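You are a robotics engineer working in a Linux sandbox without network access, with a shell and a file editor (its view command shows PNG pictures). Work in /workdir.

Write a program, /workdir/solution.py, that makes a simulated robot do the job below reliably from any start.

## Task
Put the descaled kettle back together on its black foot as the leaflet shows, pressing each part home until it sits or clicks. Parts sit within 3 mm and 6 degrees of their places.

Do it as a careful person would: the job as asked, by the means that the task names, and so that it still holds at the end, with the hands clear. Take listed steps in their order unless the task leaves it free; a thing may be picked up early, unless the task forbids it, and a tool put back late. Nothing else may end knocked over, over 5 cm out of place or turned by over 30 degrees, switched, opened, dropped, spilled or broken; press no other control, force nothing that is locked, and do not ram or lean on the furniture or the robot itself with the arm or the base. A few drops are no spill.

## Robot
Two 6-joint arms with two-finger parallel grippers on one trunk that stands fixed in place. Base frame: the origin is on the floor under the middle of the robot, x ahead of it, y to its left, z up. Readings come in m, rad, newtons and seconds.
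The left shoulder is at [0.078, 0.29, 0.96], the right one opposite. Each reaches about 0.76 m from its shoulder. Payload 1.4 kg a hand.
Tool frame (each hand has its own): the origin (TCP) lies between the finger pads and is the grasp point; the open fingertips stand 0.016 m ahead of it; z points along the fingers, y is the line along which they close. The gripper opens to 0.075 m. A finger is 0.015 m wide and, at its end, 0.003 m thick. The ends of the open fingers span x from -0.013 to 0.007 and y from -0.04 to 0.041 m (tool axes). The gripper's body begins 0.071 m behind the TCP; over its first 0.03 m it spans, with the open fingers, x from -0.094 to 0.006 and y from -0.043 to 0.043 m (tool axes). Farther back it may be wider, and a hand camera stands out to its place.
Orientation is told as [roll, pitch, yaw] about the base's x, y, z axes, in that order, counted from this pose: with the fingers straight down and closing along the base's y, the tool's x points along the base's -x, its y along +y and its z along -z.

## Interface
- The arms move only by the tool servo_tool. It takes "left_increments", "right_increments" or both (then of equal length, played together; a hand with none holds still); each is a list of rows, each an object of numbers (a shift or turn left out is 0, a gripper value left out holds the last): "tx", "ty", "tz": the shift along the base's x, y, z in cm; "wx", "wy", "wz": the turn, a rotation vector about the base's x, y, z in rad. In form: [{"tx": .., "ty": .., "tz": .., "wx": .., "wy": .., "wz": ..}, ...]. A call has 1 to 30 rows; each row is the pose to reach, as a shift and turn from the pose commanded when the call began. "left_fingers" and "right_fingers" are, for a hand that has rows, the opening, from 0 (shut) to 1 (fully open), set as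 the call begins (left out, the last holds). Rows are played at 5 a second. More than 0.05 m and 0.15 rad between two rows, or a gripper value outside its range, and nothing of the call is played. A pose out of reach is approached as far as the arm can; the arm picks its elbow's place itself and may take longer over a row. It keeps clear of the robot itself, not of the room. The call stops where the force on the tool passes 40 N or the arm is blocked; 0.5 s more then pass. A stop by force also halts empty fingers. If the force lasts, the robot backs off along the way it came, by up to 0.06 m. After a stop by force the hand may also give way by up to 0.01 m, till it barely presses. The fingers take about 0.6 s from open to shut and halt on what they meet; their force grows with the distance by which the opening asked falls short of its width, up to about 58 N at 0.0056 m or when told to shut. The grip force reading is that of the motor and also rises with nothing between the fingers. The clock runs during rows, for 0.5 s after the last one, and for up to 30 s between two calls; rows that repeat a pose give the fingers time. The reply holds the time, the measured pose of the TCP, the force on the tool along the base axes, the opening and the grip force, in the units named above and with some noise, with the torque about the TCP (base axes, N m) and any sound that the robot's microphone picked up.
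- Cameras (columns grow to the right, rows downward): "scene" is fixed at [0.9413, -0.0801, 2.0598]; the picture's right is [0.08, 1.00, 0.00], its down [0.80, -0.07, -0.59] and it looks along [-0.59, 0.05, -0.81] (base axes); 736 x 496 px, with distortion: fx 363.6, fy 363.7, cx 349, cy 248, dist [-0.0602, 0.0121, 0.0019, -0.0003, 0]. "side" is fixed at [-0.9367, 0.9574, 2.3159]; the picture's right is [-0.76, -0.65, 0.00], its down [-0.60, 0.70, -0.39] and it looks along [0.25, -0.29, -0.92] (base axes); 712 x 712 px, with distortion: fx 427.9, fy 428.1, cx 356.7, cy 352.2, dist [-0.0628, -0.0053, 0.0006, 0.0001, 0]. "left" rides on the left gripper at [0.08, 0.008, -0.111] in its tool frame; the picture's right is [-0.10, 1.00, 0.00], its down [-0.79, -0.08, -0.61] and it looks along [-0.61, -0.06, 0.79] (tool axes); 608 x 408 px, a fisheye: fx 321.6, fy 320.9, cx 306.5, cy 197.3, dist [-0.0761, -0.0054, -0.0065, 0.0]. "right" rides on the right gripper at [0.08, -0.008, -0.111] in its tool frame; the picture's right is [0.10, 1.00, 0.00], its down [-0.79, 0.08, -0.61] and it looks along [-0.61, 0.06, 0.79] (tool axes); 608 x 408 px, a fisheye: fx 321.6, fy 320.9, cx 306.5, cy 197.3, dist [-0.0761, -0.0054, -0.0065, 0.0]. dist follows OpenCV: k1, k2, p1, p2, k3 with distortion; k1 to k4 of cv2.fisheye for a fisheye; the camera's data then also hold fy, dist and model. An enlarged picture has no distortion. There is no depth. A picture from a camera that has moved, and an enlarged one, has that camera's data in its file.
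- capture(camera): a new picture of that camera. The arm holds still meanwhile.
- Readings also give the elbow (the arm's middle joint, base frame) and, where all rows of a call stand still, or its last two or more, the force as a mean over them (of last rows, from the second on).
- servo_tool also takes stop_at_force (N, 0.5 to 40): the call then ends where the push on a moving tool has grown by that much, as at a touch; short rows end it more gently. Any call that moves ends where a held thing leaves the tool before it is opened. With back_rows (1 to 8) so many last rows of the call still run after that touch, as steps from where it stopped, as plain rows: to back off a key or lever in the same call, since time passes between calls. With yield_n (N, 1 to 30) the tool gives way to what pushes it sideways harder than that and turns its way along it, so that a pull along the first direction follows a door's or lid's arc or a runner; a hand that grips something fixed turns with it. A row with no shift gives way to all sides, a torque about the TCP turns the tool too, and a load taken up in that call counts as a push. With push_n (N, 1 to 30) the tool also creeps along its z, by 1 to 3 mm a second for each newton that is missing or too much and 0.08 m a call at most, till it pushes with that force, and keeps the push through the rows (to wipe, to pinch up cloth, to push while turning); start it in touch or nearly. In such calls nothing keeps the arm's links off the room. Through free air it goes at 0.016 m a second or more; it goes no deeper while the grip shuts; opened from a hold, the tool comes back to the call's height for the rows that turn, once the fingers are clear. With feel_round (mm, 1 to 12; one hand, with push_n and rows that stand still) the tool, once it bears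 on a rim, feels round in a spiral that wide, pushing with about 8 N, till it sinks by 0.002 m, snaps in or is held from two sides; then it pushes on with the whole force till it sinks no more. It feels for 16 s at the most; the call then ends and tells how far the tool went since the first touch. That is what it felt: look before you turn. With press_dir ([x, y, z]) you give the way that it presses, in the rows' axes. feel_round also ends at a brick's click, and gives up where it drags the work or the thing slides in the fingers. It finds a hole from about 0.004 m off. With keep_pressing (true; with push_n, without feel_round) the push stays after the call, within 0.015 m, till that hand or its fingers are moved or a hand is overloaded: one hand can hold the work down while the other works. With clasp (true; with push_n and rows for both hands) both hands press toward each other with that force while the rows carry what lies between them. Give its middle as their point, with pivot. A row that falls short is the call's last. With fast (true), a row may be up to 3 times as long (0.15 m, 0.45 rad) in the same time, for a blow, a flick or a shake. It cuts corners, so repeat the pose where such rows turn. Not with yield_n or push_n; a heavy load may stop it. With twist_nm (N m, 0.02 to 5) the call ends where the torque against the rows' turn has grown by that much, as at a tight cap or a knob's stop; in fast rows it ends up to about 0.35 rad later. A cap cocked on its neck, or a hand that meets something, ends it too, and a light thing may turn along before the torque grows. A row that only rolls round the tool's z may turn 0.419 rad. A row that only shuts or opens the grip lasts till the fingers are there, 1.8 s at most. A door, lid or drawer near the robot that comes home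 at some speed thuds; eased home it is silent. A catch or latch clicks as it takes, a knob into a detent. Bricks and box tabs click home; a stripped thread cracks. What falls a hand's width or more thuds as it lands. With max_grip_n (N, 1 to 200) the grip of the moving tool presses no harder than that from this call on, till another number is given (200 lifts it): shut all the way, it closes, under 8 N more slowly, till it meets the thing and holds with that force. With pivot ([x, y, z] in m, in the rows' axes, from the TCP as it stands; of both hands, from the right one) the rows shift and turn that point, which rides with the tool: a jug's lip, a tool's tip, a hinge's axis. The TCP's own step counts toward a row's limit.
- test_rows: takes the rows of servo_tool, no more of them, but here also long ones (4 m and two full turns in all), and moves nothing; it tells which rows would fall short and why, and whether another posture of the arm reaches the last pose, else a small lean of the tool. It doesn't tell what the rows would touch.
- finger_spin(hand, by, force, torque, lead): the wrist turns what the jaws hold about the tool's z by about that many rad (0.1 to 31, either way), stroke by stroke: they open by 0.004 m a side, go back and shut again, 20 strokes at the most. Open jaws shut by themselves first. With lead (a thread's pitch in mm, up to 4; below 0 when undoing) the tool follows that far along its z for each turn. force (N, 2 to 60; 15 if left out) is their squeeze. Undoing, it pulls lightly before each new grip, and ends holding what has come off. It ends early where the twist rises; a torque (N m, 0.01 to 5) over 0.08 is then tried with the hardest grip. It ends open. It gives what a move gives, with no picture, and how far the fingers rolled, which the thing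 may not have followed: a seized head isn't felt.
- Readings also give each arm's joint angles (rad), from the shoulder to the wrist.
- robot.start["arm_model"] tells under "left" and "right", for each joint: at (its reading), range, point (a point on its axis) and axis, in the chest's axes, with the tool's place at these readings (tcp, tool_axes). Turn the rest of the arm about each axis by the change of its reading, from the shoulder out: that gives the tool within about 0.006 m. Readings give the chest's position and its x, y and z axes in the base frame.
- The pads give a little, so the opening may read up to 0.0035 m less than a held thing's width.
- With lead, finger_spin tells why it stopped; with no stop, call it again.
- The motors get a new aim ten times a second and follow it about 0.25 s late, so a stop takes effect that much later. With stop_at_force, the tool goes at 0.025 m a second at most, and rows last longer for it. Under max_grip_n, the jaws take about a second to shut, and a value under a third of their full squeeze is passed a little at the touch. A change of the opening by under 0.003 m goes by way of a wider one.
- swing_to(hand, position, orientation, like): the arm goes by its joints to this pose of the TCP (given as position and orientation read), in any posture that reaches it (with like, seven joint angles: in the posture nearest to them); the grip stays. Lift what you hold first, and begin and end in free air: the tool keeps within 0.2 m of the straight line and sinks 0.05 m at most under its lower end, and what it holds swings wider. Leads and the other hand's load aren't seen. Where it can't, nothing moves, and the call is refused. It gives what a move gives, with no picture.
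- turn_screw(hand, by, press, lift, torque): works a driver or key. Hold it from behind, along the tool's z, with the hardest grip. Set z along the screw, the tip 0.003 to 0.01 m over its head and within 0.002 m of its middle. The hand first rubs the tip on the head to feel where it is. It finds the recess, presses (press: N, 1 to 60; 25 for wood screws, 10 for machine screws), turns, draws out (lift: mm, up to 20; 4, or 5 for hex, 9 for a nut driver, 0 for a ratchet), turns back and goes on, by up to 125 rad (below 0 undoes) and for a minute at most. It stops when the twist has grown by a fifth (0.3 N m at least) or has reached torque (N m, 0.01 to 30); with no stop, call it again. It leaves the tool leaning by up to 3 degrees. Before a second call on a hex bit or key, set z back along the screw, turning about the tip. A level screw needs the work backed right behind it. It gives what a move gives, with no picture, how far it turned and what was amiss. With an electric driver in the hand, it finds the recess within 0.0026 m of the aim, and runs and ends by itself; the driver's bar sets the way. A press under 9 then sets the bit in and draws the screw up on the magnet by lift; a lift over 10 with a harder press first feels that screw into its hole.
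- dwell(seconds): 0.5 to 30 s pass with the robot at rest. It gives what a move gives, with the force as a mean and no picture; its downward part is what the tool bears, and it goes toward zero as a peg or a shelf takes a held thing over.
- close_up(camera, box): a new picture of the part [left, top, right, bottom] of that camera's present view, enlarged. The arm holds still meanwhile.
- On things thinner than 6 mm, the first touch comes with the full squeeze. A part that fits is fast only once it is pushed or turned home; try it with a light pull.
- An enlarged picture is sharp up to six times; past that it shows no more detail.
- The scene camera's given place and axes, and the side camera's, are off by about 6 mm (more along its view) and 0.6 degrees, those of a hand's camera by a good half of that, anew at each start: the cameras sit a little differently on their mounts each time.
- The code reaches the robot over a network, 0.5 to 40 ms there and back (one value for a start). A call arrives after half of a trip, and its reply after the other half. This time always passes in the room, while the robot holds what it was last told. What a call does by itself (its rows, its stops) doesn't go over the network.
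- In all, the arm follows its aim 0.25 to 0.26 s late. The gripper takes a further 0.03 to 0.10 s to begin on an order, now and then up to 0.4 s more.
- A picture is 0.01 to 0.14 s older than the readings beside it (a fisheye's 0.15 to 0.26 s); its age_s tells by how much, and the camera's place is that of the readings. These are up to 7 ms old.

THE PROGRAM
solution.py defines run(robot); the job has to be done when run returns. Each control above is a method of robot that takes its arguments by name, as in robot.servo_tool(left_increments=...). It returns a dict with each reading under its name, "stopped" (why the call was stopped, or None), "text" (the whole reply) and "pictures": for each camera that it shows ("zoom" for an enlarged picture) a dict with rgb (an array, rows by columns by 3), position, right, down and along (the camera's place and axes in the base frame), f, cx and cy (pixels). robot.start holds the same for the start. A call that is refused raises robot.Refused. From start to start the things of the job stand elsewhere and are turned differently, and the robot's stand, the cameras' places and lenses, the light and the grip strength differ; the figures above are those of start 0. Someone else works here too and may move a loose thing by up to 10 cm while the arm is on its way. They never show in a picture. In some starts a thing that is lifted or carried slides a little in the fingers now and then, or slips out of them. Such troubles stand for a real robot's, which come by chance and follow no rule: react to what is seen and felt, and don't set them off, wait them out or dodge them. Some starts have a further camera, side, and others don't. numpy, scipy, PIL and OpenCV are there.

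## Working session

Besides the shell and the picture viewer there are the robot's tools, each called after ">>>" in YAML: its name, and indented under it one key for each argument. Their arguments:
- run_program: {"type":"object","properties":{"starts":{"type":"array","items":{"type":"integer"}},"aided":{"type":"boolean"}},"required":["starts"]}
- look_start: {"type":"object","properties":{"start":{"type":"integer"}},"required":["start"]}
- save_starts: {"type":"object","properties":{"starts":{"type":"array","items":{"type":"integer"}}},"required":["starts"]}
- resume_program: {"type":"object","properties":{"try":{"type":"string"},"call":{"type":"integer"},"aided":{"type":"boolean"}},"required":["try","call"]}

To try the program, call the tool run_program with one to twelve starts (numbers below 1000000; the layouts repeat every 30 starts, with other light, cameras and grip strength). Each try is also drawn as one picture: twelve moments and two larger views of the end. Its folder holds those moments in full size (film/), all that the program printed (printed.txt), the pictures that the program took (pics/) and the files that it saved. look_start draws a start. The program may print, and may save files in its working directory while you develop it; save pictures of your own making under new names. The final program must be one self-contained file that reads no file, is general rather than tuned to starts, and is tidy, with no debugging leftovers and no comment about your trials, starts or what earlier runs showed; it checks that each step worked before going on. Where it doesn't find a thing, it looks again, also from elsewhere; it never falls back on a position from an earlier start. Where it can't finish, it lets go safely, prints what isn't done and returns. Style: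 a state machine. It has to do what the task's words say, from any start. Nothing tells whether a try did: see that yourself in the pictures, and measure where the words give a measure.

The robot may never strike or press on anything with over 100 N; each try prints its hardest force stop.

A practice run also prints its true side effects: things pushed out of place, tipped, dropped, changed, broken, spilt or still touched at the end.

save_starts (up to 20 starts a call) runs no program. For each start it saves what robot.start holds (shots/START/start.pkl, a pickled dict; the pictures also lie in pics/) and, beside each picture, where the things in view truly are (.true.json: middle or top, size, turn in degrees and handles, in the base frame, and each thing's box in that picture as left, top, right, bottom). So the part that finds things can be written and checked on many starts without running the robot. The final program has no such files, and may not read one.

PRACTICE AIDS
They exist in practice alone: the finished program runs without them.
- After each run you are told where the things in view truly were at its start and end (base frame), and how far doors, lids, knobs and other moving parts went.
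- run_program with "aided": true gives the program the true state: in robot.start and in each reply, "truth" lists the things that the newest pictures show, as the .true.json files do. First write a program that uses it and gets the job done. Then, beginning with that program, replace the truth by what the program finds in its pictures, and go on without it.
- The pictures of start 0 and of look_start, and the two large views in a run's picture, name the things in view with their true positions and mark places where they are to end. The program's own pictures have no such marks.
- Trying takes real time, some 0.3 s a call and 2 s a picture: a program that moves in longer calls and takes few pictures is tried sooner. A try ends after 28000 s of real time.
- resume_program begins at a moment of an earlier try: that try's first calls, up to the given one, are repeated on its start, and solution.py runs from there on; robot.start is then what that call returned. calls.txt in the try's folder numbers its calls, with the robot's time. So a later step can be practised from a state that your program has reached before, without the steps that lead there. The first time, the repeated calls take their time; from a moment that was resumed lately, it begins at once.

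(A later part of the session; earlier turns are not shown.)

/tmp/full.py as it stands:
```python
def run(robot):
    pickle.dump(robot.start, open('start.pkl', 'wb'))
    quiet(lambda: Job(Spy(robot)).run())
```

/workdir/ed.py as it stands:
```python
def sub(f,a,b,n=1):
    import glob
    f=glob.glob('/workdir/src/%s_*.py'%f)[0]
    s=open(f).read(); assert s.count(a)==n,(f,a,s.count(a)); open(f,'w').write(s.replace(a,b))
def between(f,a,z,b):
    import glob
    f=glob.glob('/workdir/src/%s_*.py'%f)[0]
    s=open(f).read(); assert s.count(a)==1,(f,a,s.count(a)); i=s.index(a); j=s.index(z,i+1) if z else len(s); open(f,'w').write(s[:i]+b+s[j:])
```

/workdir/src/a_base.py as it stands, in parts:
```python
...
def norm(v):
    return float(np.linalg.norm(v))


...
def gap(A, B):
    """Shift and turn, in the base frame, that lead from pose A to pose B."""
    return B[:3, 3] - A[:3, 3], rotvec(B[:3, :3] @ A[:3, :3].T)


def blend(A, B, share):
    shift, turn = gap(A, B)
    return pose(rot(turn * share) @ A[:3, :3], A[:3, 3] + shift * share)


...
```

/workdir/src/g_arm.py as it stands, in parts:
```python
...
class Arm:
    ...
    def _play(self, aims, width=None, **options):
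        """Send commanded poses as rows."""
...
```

```bash
cd /workdir && ls && wc -l src/*.py && cat mk.sh && cat src/g_arm.py
```

```text
__pycache__
bak
bias.py
camtruth.pkl
camtruth.py
dev.py
dims.json
ed.py
exp1.py
fin.py
fiterr.py
full.py
gp.py
land.py
lg.sh
lib.py
mk.sh
old_dev.py
part.py
pics
plan.py
plan.sh
pmodels.py
pops.py
refit.py
refit2.py
runs
sfm.py
shots
smoke.py
snaps.py
solution.py
src
st.py
start0
surv.py
tools.py
tr.py
v.py
views.pkl
w.py
wr.py
wv.py
   207 src/a_base.py
    54 src/b_camera.py
   228 src/c_shape.py
    55 src/d_paint.py
   304 src/e_fit.py
   320 src/f_parts.py
   311 src/g_arm.py
   318 src/h_bench.py
   231 src/i_survey.py
   118 src/j_room.py
   280 src/k_plan.py
   173 src/l_eyes.py
   475 src/m_skills.py
   138 src/n_seek.py
   184 src/o_job.py
   145 src/y_dev.py
  3541 total
cd /workdir; cat src/[a-w]_*.py src/y_dev.py ${1:-/tmp/e.py} > solution.py; python3 -m py_compile solution.py


# -------------------------------------------------------------------- arms

def finger_balls():
    """Spheres (x, y, z, radius) that fill one finger; the ones farther back are padded."""
    balls, z = [], 14.5
    while z > -66:
        back, inner, outer = (np.interp(-z, -FINGER[:, 0], FINGER[:, k]) for k in (1, 2, 3))
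        radius = (outer - inner) / 2
        back = min(back, -7) if z > -48 else -90
        for x in np.linspace(back + radius, FINGER_FRONT - radius, round((FINGER_FRONT - back) / radius / 1.8)):
            balls.append((x, outer - radius, z, radius + max(0, -z - 10) * 0.06))
        z -= 1.5 * radius
    return np.array(balls) * MM


FINGER_BALLS = finger_balls()
PALM_BALLS = np.array([(x, y, -77, 19) for x in (-77, -55, -33, -11) for y in (-32, -11, 11, 32)]
                      + [(-44, 0, z, 38) for z in (-105, -135, -165, -200)]
                      + [(80, 0, -114, 25), (55, 0, -105, 14), (35, 0, -100, 14), (10, 0, -95, 16)]) * MM


def hand_balls(width):
    finger = FINGER_BALLS + (0, width / 2, 0, 0)
    return np.vstack([finger, finger * (1, -1, 1, 1), PALM_BALLS])


def eased(length, pace):
    """Shares of a way for each row, at no more than a pace: a soft start and a softer end."""
    count = math.ceil(1.75 * length / pace) + 3
    left = 1 - np.arange(1, count + 1) / count
    return 1 - left ** 3 * (4 - 3 * left)


class Lag:
    """How far each joint stays behind its aim: a steady part, and friction against its last move."""

    FRICTION = np.array([4, 14, 6, 3, 5, 6]) * 1e-3

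    def __init__(self):
        self.values = np.column_stack([np.zeros(6), self.FRICTION])
        self.covariance = np.zeros((6, 2, 2))
        self.forget(4)

    def forget(self, amount):
        self.covariance += amount * np.array([np.diag([0.003, 0.07 * friction]) ** 2 for friction in self.FRICTION])

    def expect(self, way):
        return self.values[:, 0] + way * self.values[:, 1]

    def learn(self, way, lag, noise):
        for joint in np.flatnonzero(way):
            row, P = np.array([1, way[joint]]), self.covariance[joint]
            surprise = lag[joint] - row @ self.values[joint]
            P[0, 0] += max(0, abs(surprise) - 3.5 * noise[joint]) ** 2
            gain = P @ row / (row @ P @ row + noise[joint] ** 2)
            self.values[joint] += gain * surprise
            P -= np.outer(gain, row @ P)


class Arm:
    """One arm: where it truly is, and how to move it despite friction and play.

    Joint angles are the true ones unless they are called read.
    """

    # How far off the arm's base (shift, turn) and its joints' zeros may be.
    DOUBTS = np.r_[np.array([8, 5, 5]) * MM, np.array([0.2, 0.9, 0.1, 0.4, 0.5, 0.6, 2.2, 1.6, 2.2]) * DEG]
    FLEX = np.array([0, 0.045, 0.07, 0.16, 0, 0]) * DEG
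    PLAY = 0.16 * DEG
    SLOP = doubt(2, 0.35)
    STIFFNESS = np.array([65, 65, 65, 22, 9, 9.0])
    # Sets of joints with which a small correction can be made, and how unsteady each joint is (m).
    TEAMS = np.array(list(itertools.product((False, True), repeat=6)))[1:]
    UNSTEADY = np.array([0.4, 0.7, 0.6, 0.35, 0.3, 0.15]) * MM

    def __init__(self, robot, name):
        self.robot, self.name, self.heard = robot, name, Counter()
        self.side = 1 if name == "left" else -1
        start = robot.start
        self.chain = Chain(start["arm_model"][name], np.array(start["chest position"]))
        self.errors = np.zeros(len(self.DOUBTS))
        self.aim = self._read_pose(start)
        self.lens, self.white = Lens(start["pictures"][name]), np.full(3, 140)
        self.flange = Frame(np.eye(4))
        self.tool = Frame(np.eye(4), self.flange, self.SLOP)
        self.camera = Frame(inv(self.aim) @ given_pose(start["pictures"][name]), self.tool, doubt(3.5, 0.25))
        self.fingers = [Frame(np.eye(4), self.tool, shape=finger_shape(side)) for side in (1, -1)]
        self.hand = self.fingers + [Frame(np.eye(4), self.tool, shape=palm_shape())]
        self.read_joints = self.chain.solve(self.aim)[0]
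        self.trail, self.lag = np.zeros(6), Lag()
        self.held, self.adrift = None, False
        self.note(start)

    def _call(self, control, **arguments):
        reply = getattr(self.robot, control)(**arguments)
        for sounds in re.findall("heard: (.*)", reply["text"]):
            self.heard.update(re.findall("[a-z]+", sounds))
        return reply

    def _read_pose(self, reply):
        turn = Rotation.from_euler("xyz", reply[self.name + "_orientation"]).as_matrix()
        return pose(turn @ FINGERS_DOWN, reply[self.name + "_position"])

    def base(self, errors):
        return shifted(turned(np.eye(4), errors[3:6], self.chain.points[0]), errors[:3])

    def give(self, q, trail):
        """How far flex and play take each joint beyond its reading."""
        torques = self.chain.sag_torques(q)
        load = np.tanh(torques / 0.1)
        return self.FLEX * torques + self.PLAY * (load + (1 - np.abs(load)) * trail)

    def pose_with(self, joints, errors):
        """The tool's pose for joint angles that lack only the errors of their zeros."""
        return self.base(errors) @ self.chain.forward(joints + errors[6:])[0]

    def pose_at(self, q):
        return self.pose_with(q - self.errors[6:], self.errors)

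    def solve(self, T):
        q, margin = self.chain.solve(inv(self.base(self.errors)) @ T, self.errors[6:])
        return q + self.errors[6:], margin

    def within_limits(self, q):
        return np.clip(q, *(self.chain.limits + self.errors[6:, None] + (0.03, -0.03)).T)

    def displaced(self, q, shift):
        """Joint angles with the tool shifted, and turned no more than its reach demands."""
        T = shifted(self.pose_at(q), shift)
        across = np.cross(unit((T[:3, 3] - self.chain.points[0]) * (1, 1, 0)), EZ)
        pitches = np.array([0, 5, -5, 10, -10, 15, 20, -20, 25, 30, 40, 50, 60, 75]) * DEG
        choices, margins = self.solve(np.array([turned(T, across * pitch) for pitch in pitches]))
        return self.within_limits(choices[np.minimum(margins, 0.06).argmax()]) if norm(shift) else q

    def distance(self, start, end):
        """How long a move by the joints is at its fastest stretch, with turns counted as lengths."""
        poses = self.pose_at(np.linspace(start, end, 9))
        turns = rotvec(poses[1:, :3, :3] @ np.swapaxes(poses[:-1, :3, :3], 1, 2))
        return 8 * np.linalg.norm([np.diff(poses[:, :3, 3], axis=0), 0.33 * turns], axis=2).max()

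    def note(self, reply):
        """Take in the readings of a reply; the tool's pose is read more finely than the joints are."""
        joints = self.chain.solve(self._read_pose(reply))[0]
        step = joints - self.read_joints
        self.trail = np.clip(self.trail - step / self.PLAY, -1, 1)
        self.reply, self.read_joints = reply, joints
        self.q = joints + self.errors[6:] + self.give(joints, self.trail)
        self.flange.local = self.pose_at(self.q)
        kept = math.exp(-norm(step) / 2)
        self.tool.local = blend(np.eye(4), self.tool.local, kept)
        self.tool.covariance = 0.92 * kept ** 2 * (self.tool.covariance - self.SLOP) + self.SLOP
        self.width = reply[self.name + "_gripper_width"]
        self.force = np.array(reply[self.name + "_contact_force"])
        for finger, side in zip(self.fingers, (1, -1)):
            finger.local = upright(y=side * self.width / 2)

    def balls(self, q, extra):
        """Centres and radii of spheres about the arm's links and of extra ones that ride with the tool."""
        T, points, axes = self.chain.forward(q)
        base = self.base(self.errors)
        shares = np.array([(0, 2, 1, 0, 0, 0), (0, 1, 2, 0, 0, 0), (0, 0, 3, 0, 0, 0), (0, 0, 2.25, 0.75, 0, 0),
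                           (0, 0, 1.5, 1.5, 0, 0), (0, 0, 0.75, 2.25, 0, 0), (0, 0, 0, 3, 0, 0), (0, 0, 0, 0, 0, 3)]) / 3
        wrist_motor = points[..., 4:5, :] + 0.03 * self.side * axes[..., 4:5, :]
        centres = np.concatenate([carry_each(base @ T, extra[:, :3]), carry(base, shares @ points), carry(base, wrist_motor)], -2)
        return centres, np.r_[extra[:, 3], 0.06, 0.06, 0.06, 0.07, 0.065, 0.06, 0.055, 0.065, 0.05]

    def _play(self, aims, width=None, **options):
        """Send commanded poses as rows."""
        if width is not None:
            options[self.name + "_fingers"] = float(np.clip(width / WIDEST, 0, 1))
        for first in range(0, len(aims), 30):
            steps = [gap(self.aim, aim) for aim in aims[first:first + 30]]
            rows = [dict(zip(("tx", "ty", "tz", "wx", "wy", "wz"), np.r_[shift * 100, turn].round(5).tolist())) for shift, turn in steps]
            reply = self._call("servo_tool", **{self.name + "_increments": rows}, **options)
            bumped = "leant on" in reply["text"] and "leant on" not in self.reply["text"]
            self.note(reply)
            self.aim = aims[first + len(rows) - 1]
            if reply["stopped"] or "out of reach" in reply["text"]:
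                self.aim, self.adrift = self._read_pose(reply), True
            if reply["stopped"]:
                raise Setback(f"the {self.name} arm was stopped: {reply['stopped']}")
            if "meet the other arm" in reply["text"]:
                raise Crowded(f"the {self.name} arm is hindered by the other")
            if bumped:
                raise Awkward(f"the {self.name} arm has touched something")

    def lead(self, q, force, point):
        """How far beyond their places the joints must aim to bring a force to bear at a point of the tool."""
        T, points, axes = self.chain.forward(q)
        return np.cross(axes, carry(T, point) - points) @ force / self.STIFFNESS

    def follow(self, path, width=None, leads=None):
        """Go through joint angles, aiming ahead by their lag. Further leads mean that the hand is in touch."""
        aims, way, trail, first = [], np.zeros(6), self.trail, self.read_joints
        for before, q, lead in zip([self.q, *path], path, np.broadcast_to(0.0 if leads is None else leads, np.shape(path))):
            way = np.clip(way + (q - before) / 8e-4, -1, 1)
            trail = np.where(np.abs(way) > 0.6, -np.sign(way), trail)
            read = q - self.errors[6:] - self.give(q - self.errors[6:], trail) + self.lag.expect(way)
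            if self.held:
                lead = lead + self.lead(q, EZ * self.held.kind.weight, carry(self.held.local, self.held.kind.centre))
            aims.append(self.chain.forward(read + lead)[0])
        shift, turn = gap(self.aim, aims[0])
        count = math.ceil(max(norm(shift) / 0.045, norm(turn) / 0.14))
        self._play([blend(self.aim, aims[0], k / count) for k in range(1, count)] + aims + aims[-1:], width)
        moved = self.read_joints - first
        self.lag.forget(0.02 + min(norm(moved), 1))
        if leads is None and not self.adrift:
            noise = np.hypot(0.002, 0.9 * MM * np.linalg.norm(np.linalg.pinv(self.chain.jacobian(self.q, np.zeros(3)))[:, :3], axis=1))
            self.lag.learn(np.where(np.abs(way) > 0.9, way, np.sign(moved) * (np.abs(moved) > 2 * noise)), read - self.read_joints, noise)
        else:
            self.tool.covariance = self.SLOP

    def line_to(self, T, pace):
        """Joint angles that take the tool along a straight line."""
        start, end = self.flange.T, T @ inv(self.tool.local)
        shift, turn = gap(start, end)
        path, margins = self.solve(np.array([blend(start, end, share) for share in eased(max(norm(shift), 0.2 * norm(turn)), pace)]))
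        if margins[-1] < -0.15:
            raise Setback(f"the {self.name} arm cannot reach that far")
        return self.within_limits(path)

    def glide(self, T, pace=0.01, width=None):
        self.follow(self.line_to(T, pace), width)

    def bear(self, T, force, point, pace=3 * MM):
        """Go to a pose in touch with something, pushing with a force at a point of the tool as the way ends."""
        path = self.line_to(T, pace)
        self.follow(path, leads=np.outer(np.linspace(0, 1, len(path)), self.lead(path[-1], force, point)))

    def relax(self):
        """Stop pushing, and stay."""
        self.follow(np.array([self.q] * 2), leads=0.0)

    def sway(self, T, point):
        """Lean lightly on something and push to all sides in turn, so that a peg caught in the mouth of its hole slips in."""
        path = self.line_to(T, 3 * MM)
        pushes = spokes(np.arange(20) * math.pi / 4) * np.interp(range(20), (0, 3, 16, 19), (0.7, 2, 2, 0))[:, None]
        leads = [self.lead(path[-1], push - 1.8 * EZ, point) for push in np.vstack([np.zeros((len(path), 3)), pushes])]
        self.follow(np.vstack([path, path[[-1] * len(pushes)]]), leads=np.array(leads))

    def touch_down(self, T):
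        """Sink toward a pose in short steps, until the hand stays behind."""
        height = self.tool.T[2, 3] - T[2, 3]
        for rest in np.linspace(height, 0, 2 + int(height / 0.006))[1:]:
            self.follow(self.line_to(shifted(T, EZ * rest), 0.01)[-1:], leads=0.0)
            if self.tool.T[2, 3] - T[2, 3] > rest + 4 * MM:
                break

    def withdraw(self, shift):
        """Move out of touch."""
        self.follow(self.line_to(shifted(self.tool.T, shift), 6 * MM), leads=0.0)

    def settle(self, T, slack, point=(0, 0, 0)):
        """Correct, with as few joints as will do, until a point of the tool is within a slack of where a
        pose would have it: sideways and in height (mm), and in tilt and heading (degrees)."""
        slack = np.take(slack, [0, 0, 1, 2, 2, 3]) * np.repeat([MM, DEG], 3)
        for attempt in range(8):
            miss = np.r_[carry(T, point) - carry(self.tool.T, point), gap(self.tool.T, T)[1]] / slack
            if max(norm(miss[:2]), *np.abs(miss[2:])) < 1 + 0.06 * attempt:
                break
            if norm((miss * slack)[:3]) > 5 * MM or norm((miss * slack)[3:]) > 3 * DEG:
                self.glide(T, 6 * MM)
                continue
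            J = self.chain.jacobian(self.q, point) / slack[:, None]
            steps = [np.linalg.lstsq(np.vstack([J * team, 60 * np.eye(6)]), np.r_[miss, np.zeros(6)])[0] for team in self.TEAMS]
            costs = [norm(miss - J @ step) ** 2 + norm(self.UNSTEADY[team] / 1.5 / slack[0]) ** 2 for step, team in zip(steps, self.TEAMS)]
            self.follow(self.q + np.outer(eased(MM, 1), steps[np.argmin(costs)]))

    def sweep(self, corners, width=None):
        """Move by the joints through some postures, easing in and out of each."""
        pace = 0.036 if self.held else 0.044
        self.follow(np.vstack([start + np.outer(eased(self.distance(start, end), pace), end - start)
                               for start, end in zip([self.q, *corners], corners)]), width)
        if self.adrift:
            self.anchor()

    def anchor(self):
        """Make sure of the commanded pose, from which rows count, after a row has fallen short."""
        reading = {key: self.reply[f"{self.name}_{key}"] for key in ("position", "orientation")}
        aim = self._read_pose(self.reply)
        try:
            self.note(self._call("swing_to", hand=self.name, like=self.reply[self.name + "_joint angles"], **reading))
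        except self.robot.Refused:
            return
        self.aim, self.adrift = aim, False

    def set_fingers(self, width, **options):
        self._play([self.aim] * 2, width, **options)

    def picture(self, points=None):
        """A new picture from the hand: the whole view, or enlarged about some points."""
        if points is None:
            return Picture(self._call("capture", camera=self.name)["pictures"][self.name], self.camera, self.white)
        pixels = np.clip(self.lens.pixels(carry(inv(self.camera.T), points)), 0, self.lens.size - 1)
        half = np.clip(np.ptp(pixels, axis=0).max() / 2, 50, self.lens.size[1] / 2 - 2)
        middle = np.clip((pixels.min(0) + pixels.max(0)) / 2, half, self.lens.size - 1 - half)
        box = [int(value) for value in (*(middle - half), *(middle + half))]
        return Picture(self._call("close_up", camera=self.name, box=box)["pictures"]["zoom"], self.camera, self.white)

    def posture(self, x, y, z, yaw=0, pitch=0, lean=0):
        """Joint angles for a tool pose told for the left arm, mirrored for the right (angles in degrees)."""
        place = np.array([x, self.side * y, z])
        out = unit((place - self.chain.points[0]) * (1, 1, 0))
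        turn = rot(np.cross(out, EZ) * pitch * DEG) @ rot(out * self.side * lean * DEG) @ rot(EZ * self.side * yaw * DEG)
        return self.within_limits(self.solve(pose(turn @ FINGERS_DOWN, place))[0])

    @property
    def parked(self):
        return self.posture(0.2, 0.36, 1.08, 23, 40)
```

```bash
cd /workdir && cat > /tmp/e1.py <<'EOF'
from ed import *
sub('g', '''            P -= np.outer(gain, row @ P)
''', '''            P -= np.outer(gain, row @ P)
        self.values = np.clip(self.values, *self.BOUNDS)
''')
sub('g', '''    FRICTION = np.array([4, 14, 6, 3, 5, 6]) * 1e-3
''', '''    FRICTION = np.array([4, 14, 6, 3, 5, 6]) * 1e-3
    BOUNDS = np.column_stack([np.full(6, -0.03), 0.3 * FRICTION]), np.column_stack([np.full(6, 0.03), 3.5 * FRICTION])
''')
sub('g', '''        for first in range(0, len(aims), 30):
            steps = [gap(self.aim, aim) for aim in aims[first:first + 30]]
''', '''        while aims:
            shift, turn = gap(self.aim, aims[0])
            count = math.ceil(max(norm(shift) / 0.045, norm(turn) / 0.14))
            aims = [blend(self.aim, aims[0], k / count) for k in range(1, count)] + aims
            steps = [gap(self.aim, aim) for aim in aims[:30]]
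''')
sub('g', '''            self.aim = aims[first + len(rows) - 1]
''', '''            self.aim, aims = aims[len(rows) - 1], aims[len(rows):]
''')
sub('g', '''        shift, turn = gap(self.aim, aims[0])
        count = math.ceil(max(norm(shift) / 0.045, norm(turn) / 0.14))
        self._play([blend(self.aim, aims[0], k / count) for k in range(1, count)] + aims + aims[-1:], width)
''', '''        self._play(aims + aims[-1:], width)
''')
EOF
PYTHONPATH=. python3 /tmp/e1.py && grep -n "_play(" src/*.py && sh mk.sh full.py && cat full.py plan.sh && time sh plan.sh '>' 2>&1 | tail -60
```

```text
src/g_arm.py:171:    def _play(self, aims, width=None, **options):
src/g_arm.py:209:        self._play(aims + aims[-1:], width)
src/g_arm.py:293:        self._play([self.aim] * 2, width, **options)
def run(robot):
    pickle.dump(robot.start, open('start.pkl', 'wb')); LIMIT[0] = 2700
    quiet(lambda: Job(Spy(robot)).run())
(timeout 560 python3 plan.py 0 2 4 6 8 10 12 14 > /tmp/p0.txt 2>&1 & timeout 560 python3 plan.py 1 3 5 7 9 17 18 > /tmp/p1.txt 2>&1; wait); cat /tmp/p0.txt /tmp/p1.txt | sed 's/; /\n/g' | grep "site\|NONE\|rror\|line\|$1" | tr '\n' ';' | sed 's/;\([0-9]* site\)/\n\1/g' | sed 's/  */ /g' | cut -c1-330
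0 site [ 0.4 -0.02] 68;plate>[0.6 0.35]/0(2.9 0s) l0.6[27/7 27/7];filter>[ 0.4 -0.56]/67(4.4 4s) r0.4[14/7 15/7] ;site 20s 250MB
2 site [ 0.4 -0.01] 69;filter>[ 0.51 -0.29]/67(4.3 4s) r0.2[3/7 3/7];handle>[0.41 0.15]/89(5.7 3s) l1.2[6/7 1/7][0. 9.5];switch>[0.34 0.14]/0(5.0 4s) r0.9[37/7 38/7];site 53s 280MB
4 site [ 0.38 -0.02] 68;plate>[0.42 0.2 ]/0(2.0 0s) l0.2[0/7 0/7];knob>[0.33 0.44]/0(2.9 2s) l0.4[1/7 0/7];handle>[ 0.32 -0.1 ]/89(5.2 2s) r0.7[2/7 1/7][-1. 8.] ;site 15s 280MB
6 site [ 0.38 -0.02] 68;thermostat>[ 0.4 -0.13]/0(3.0 3s) r0.2[1/7 0/7];plate>[0.43 0.23]/0(2.0 0s) l0.2[0/7 0/7];block>[0.35 0.11]/90(10.3 4s) r3.0[27/7 63/7];thermostat>[ 0.4 -0.13]/73(6.2 10s) r1.1[10/7 7/7];site 49s 281MB
8 site [ 0.38 -0.06] 61;plate>[0.42 0.18]/0(2.2 1s) l0.3[1/7 10/7];handle>[0.4 0.07]/89(9.1 3s) r1.7[21/7 21/7][0. 9.5];handle>[0.4 0.21]/89(5.5 4s) l0.7[1/7 1/7][-1. 8.] ;site 25s 281MB
10 site [ 0.38 -0.02] 68;block>[ 0.46 -0.49]/0(3.2 3s) r0.8[10/7 10/7];switch>[ 0.58 -0.48]/0(6.7 25s) r2.3[27/7 27/7];handle>[0.38 0.16]/89(6.6 4s) r1.7[9/7 9/7][-1. 8.] ;site 67s 282MB
12 site [ 0.4 -0.02] 68;thermostat>[ 0.37 -0.54]/0(3.0 4s) r0.2[1/7 0/7];filter>[ 0.43 -0.09]/67(5.2 5s) r0.6[28/7 29/7];block>[ 0.49 -0.53]/180(12.7 4s) r0.9[0/7 0/7];block>[0.35 0.14]/90(10.2 4s) r3.1[27/7 63/7];thermostat>[0.35 0.07]/73(6.0 15s) r0.9[0/7 17/7] ;site 49s 282MB
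14 site [ 0.38 -0.02] 68;filter>[ 0.27 -0.16]/67(4.7 6s) r0.5[14/7 13/7];handle>[0.28 0.12]/89(9.0 5s) r4.0[16/7 21/7][ 0. 11.];knob>[ 0.26 -0.14]/90(7.4 6s) r2.6[52/7 38/7] ;site 35s 285MB
1 site [ 0.4 -0.02] 68;plate>[0.52 0.21]/0(2.2 0s) l0.3[6/7 0/7];filter>[ 0.43 -0.57]/67(4.7 4s) r0.6[10/7 10/7];handle>[ 0.37 -0.54]/89(9.0 3s) r1.7[21/7 21/7][0. 9.5];handle>[ 0.38 -0.58]/89(5.4 3s) r0.7[1/7 1/7][-1. 8.];site 32s 250MB
3 site [ 0.38 -0.03] 66;switch>[0.46 0.24]/0(4.1 3s) l0.4[9/7 10/7];handle>[ 0.49 -0.35]/89(5.1 6s) r0.5[2/7 1/7][-1. 6.];filter>[ 0.38 -0.12]/67(5.4 4s) r1.1[33/7 34/7] ;site 23s 268MB
5 site [ 0.4 -0.05] 63;plate>[0.49 0.15]/0(2.2 0s) l0.3[0/7 0/7];limescale filter NONE at [ 0.6 -0.13 0.74] up [-0.91 -0.04 0.4 ] 7s;handle>[ 0.36 -0.19]/89(9.4 3s) l2.7[41/7 46/7][0. 9.5];handle>[ 0.43 -0.15]/89(5.0 2s) r0.6[1/7 1/7][-1. 6.];site 26s 279MB
7 site [ 0.4 -0.02] 68;plate>[ 0.57 -0.4 ]/0(2.9 0s) r0.6[22/7 20/7];block>[ 0.43 -0.11]/90(11.3 5s) r4.1[49/7 45/7];jug>[0.48 0.21]/0(3.4 1s) l1.3[45/7 45/7];handle>[0.4 0.17]/89(9.9 3s) r2.6[34/7 34/7][0. 9.5];handle>[0.46 0.28]/89(5.6 3s) l0.5[1/7 1/7][-1. 6.] ;site 38s 283MB
9 site [ 0.38 -0.02] 68;filter>[ 0.37 -0.56]/67(4.3 3s) r0.2[4/7 3/7];handle>[ 0.61 -0.42]/89(5.1 3s) r0.8[9/7 9/7][-1. 8.] ;site 24s 283MB
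17 site [ 0.38 -0.02] 68;filter>[ 0.5 -0.57]/67(4.6 5s) r0.4[10/7 10/7];handle>[ 0.49 -0.52]/89(5.6 3s) r1.4[11/7 11/7][-1. 8.] ;site 26s 284MB
18 site [ 0.38 -0.03] 66;filter>[ 0.26 -0.06]/67(5.1 18s) l0.7[24/7 23/7];block>[0.31 0.19]/90(11.3 5s) r4.2[37/7 52/7];jug>[0.33 0.32]/0(2.7 1s) l0.7[27/7 33/7] ;site 41s 287MB;
real	5m13.935s
user	8m35.720s
sys	0m1.290s
```

```bash
cd /workdir && cp -r src bak/src_run32 && sh mk.sh full.py
```

```text
(no output)
```

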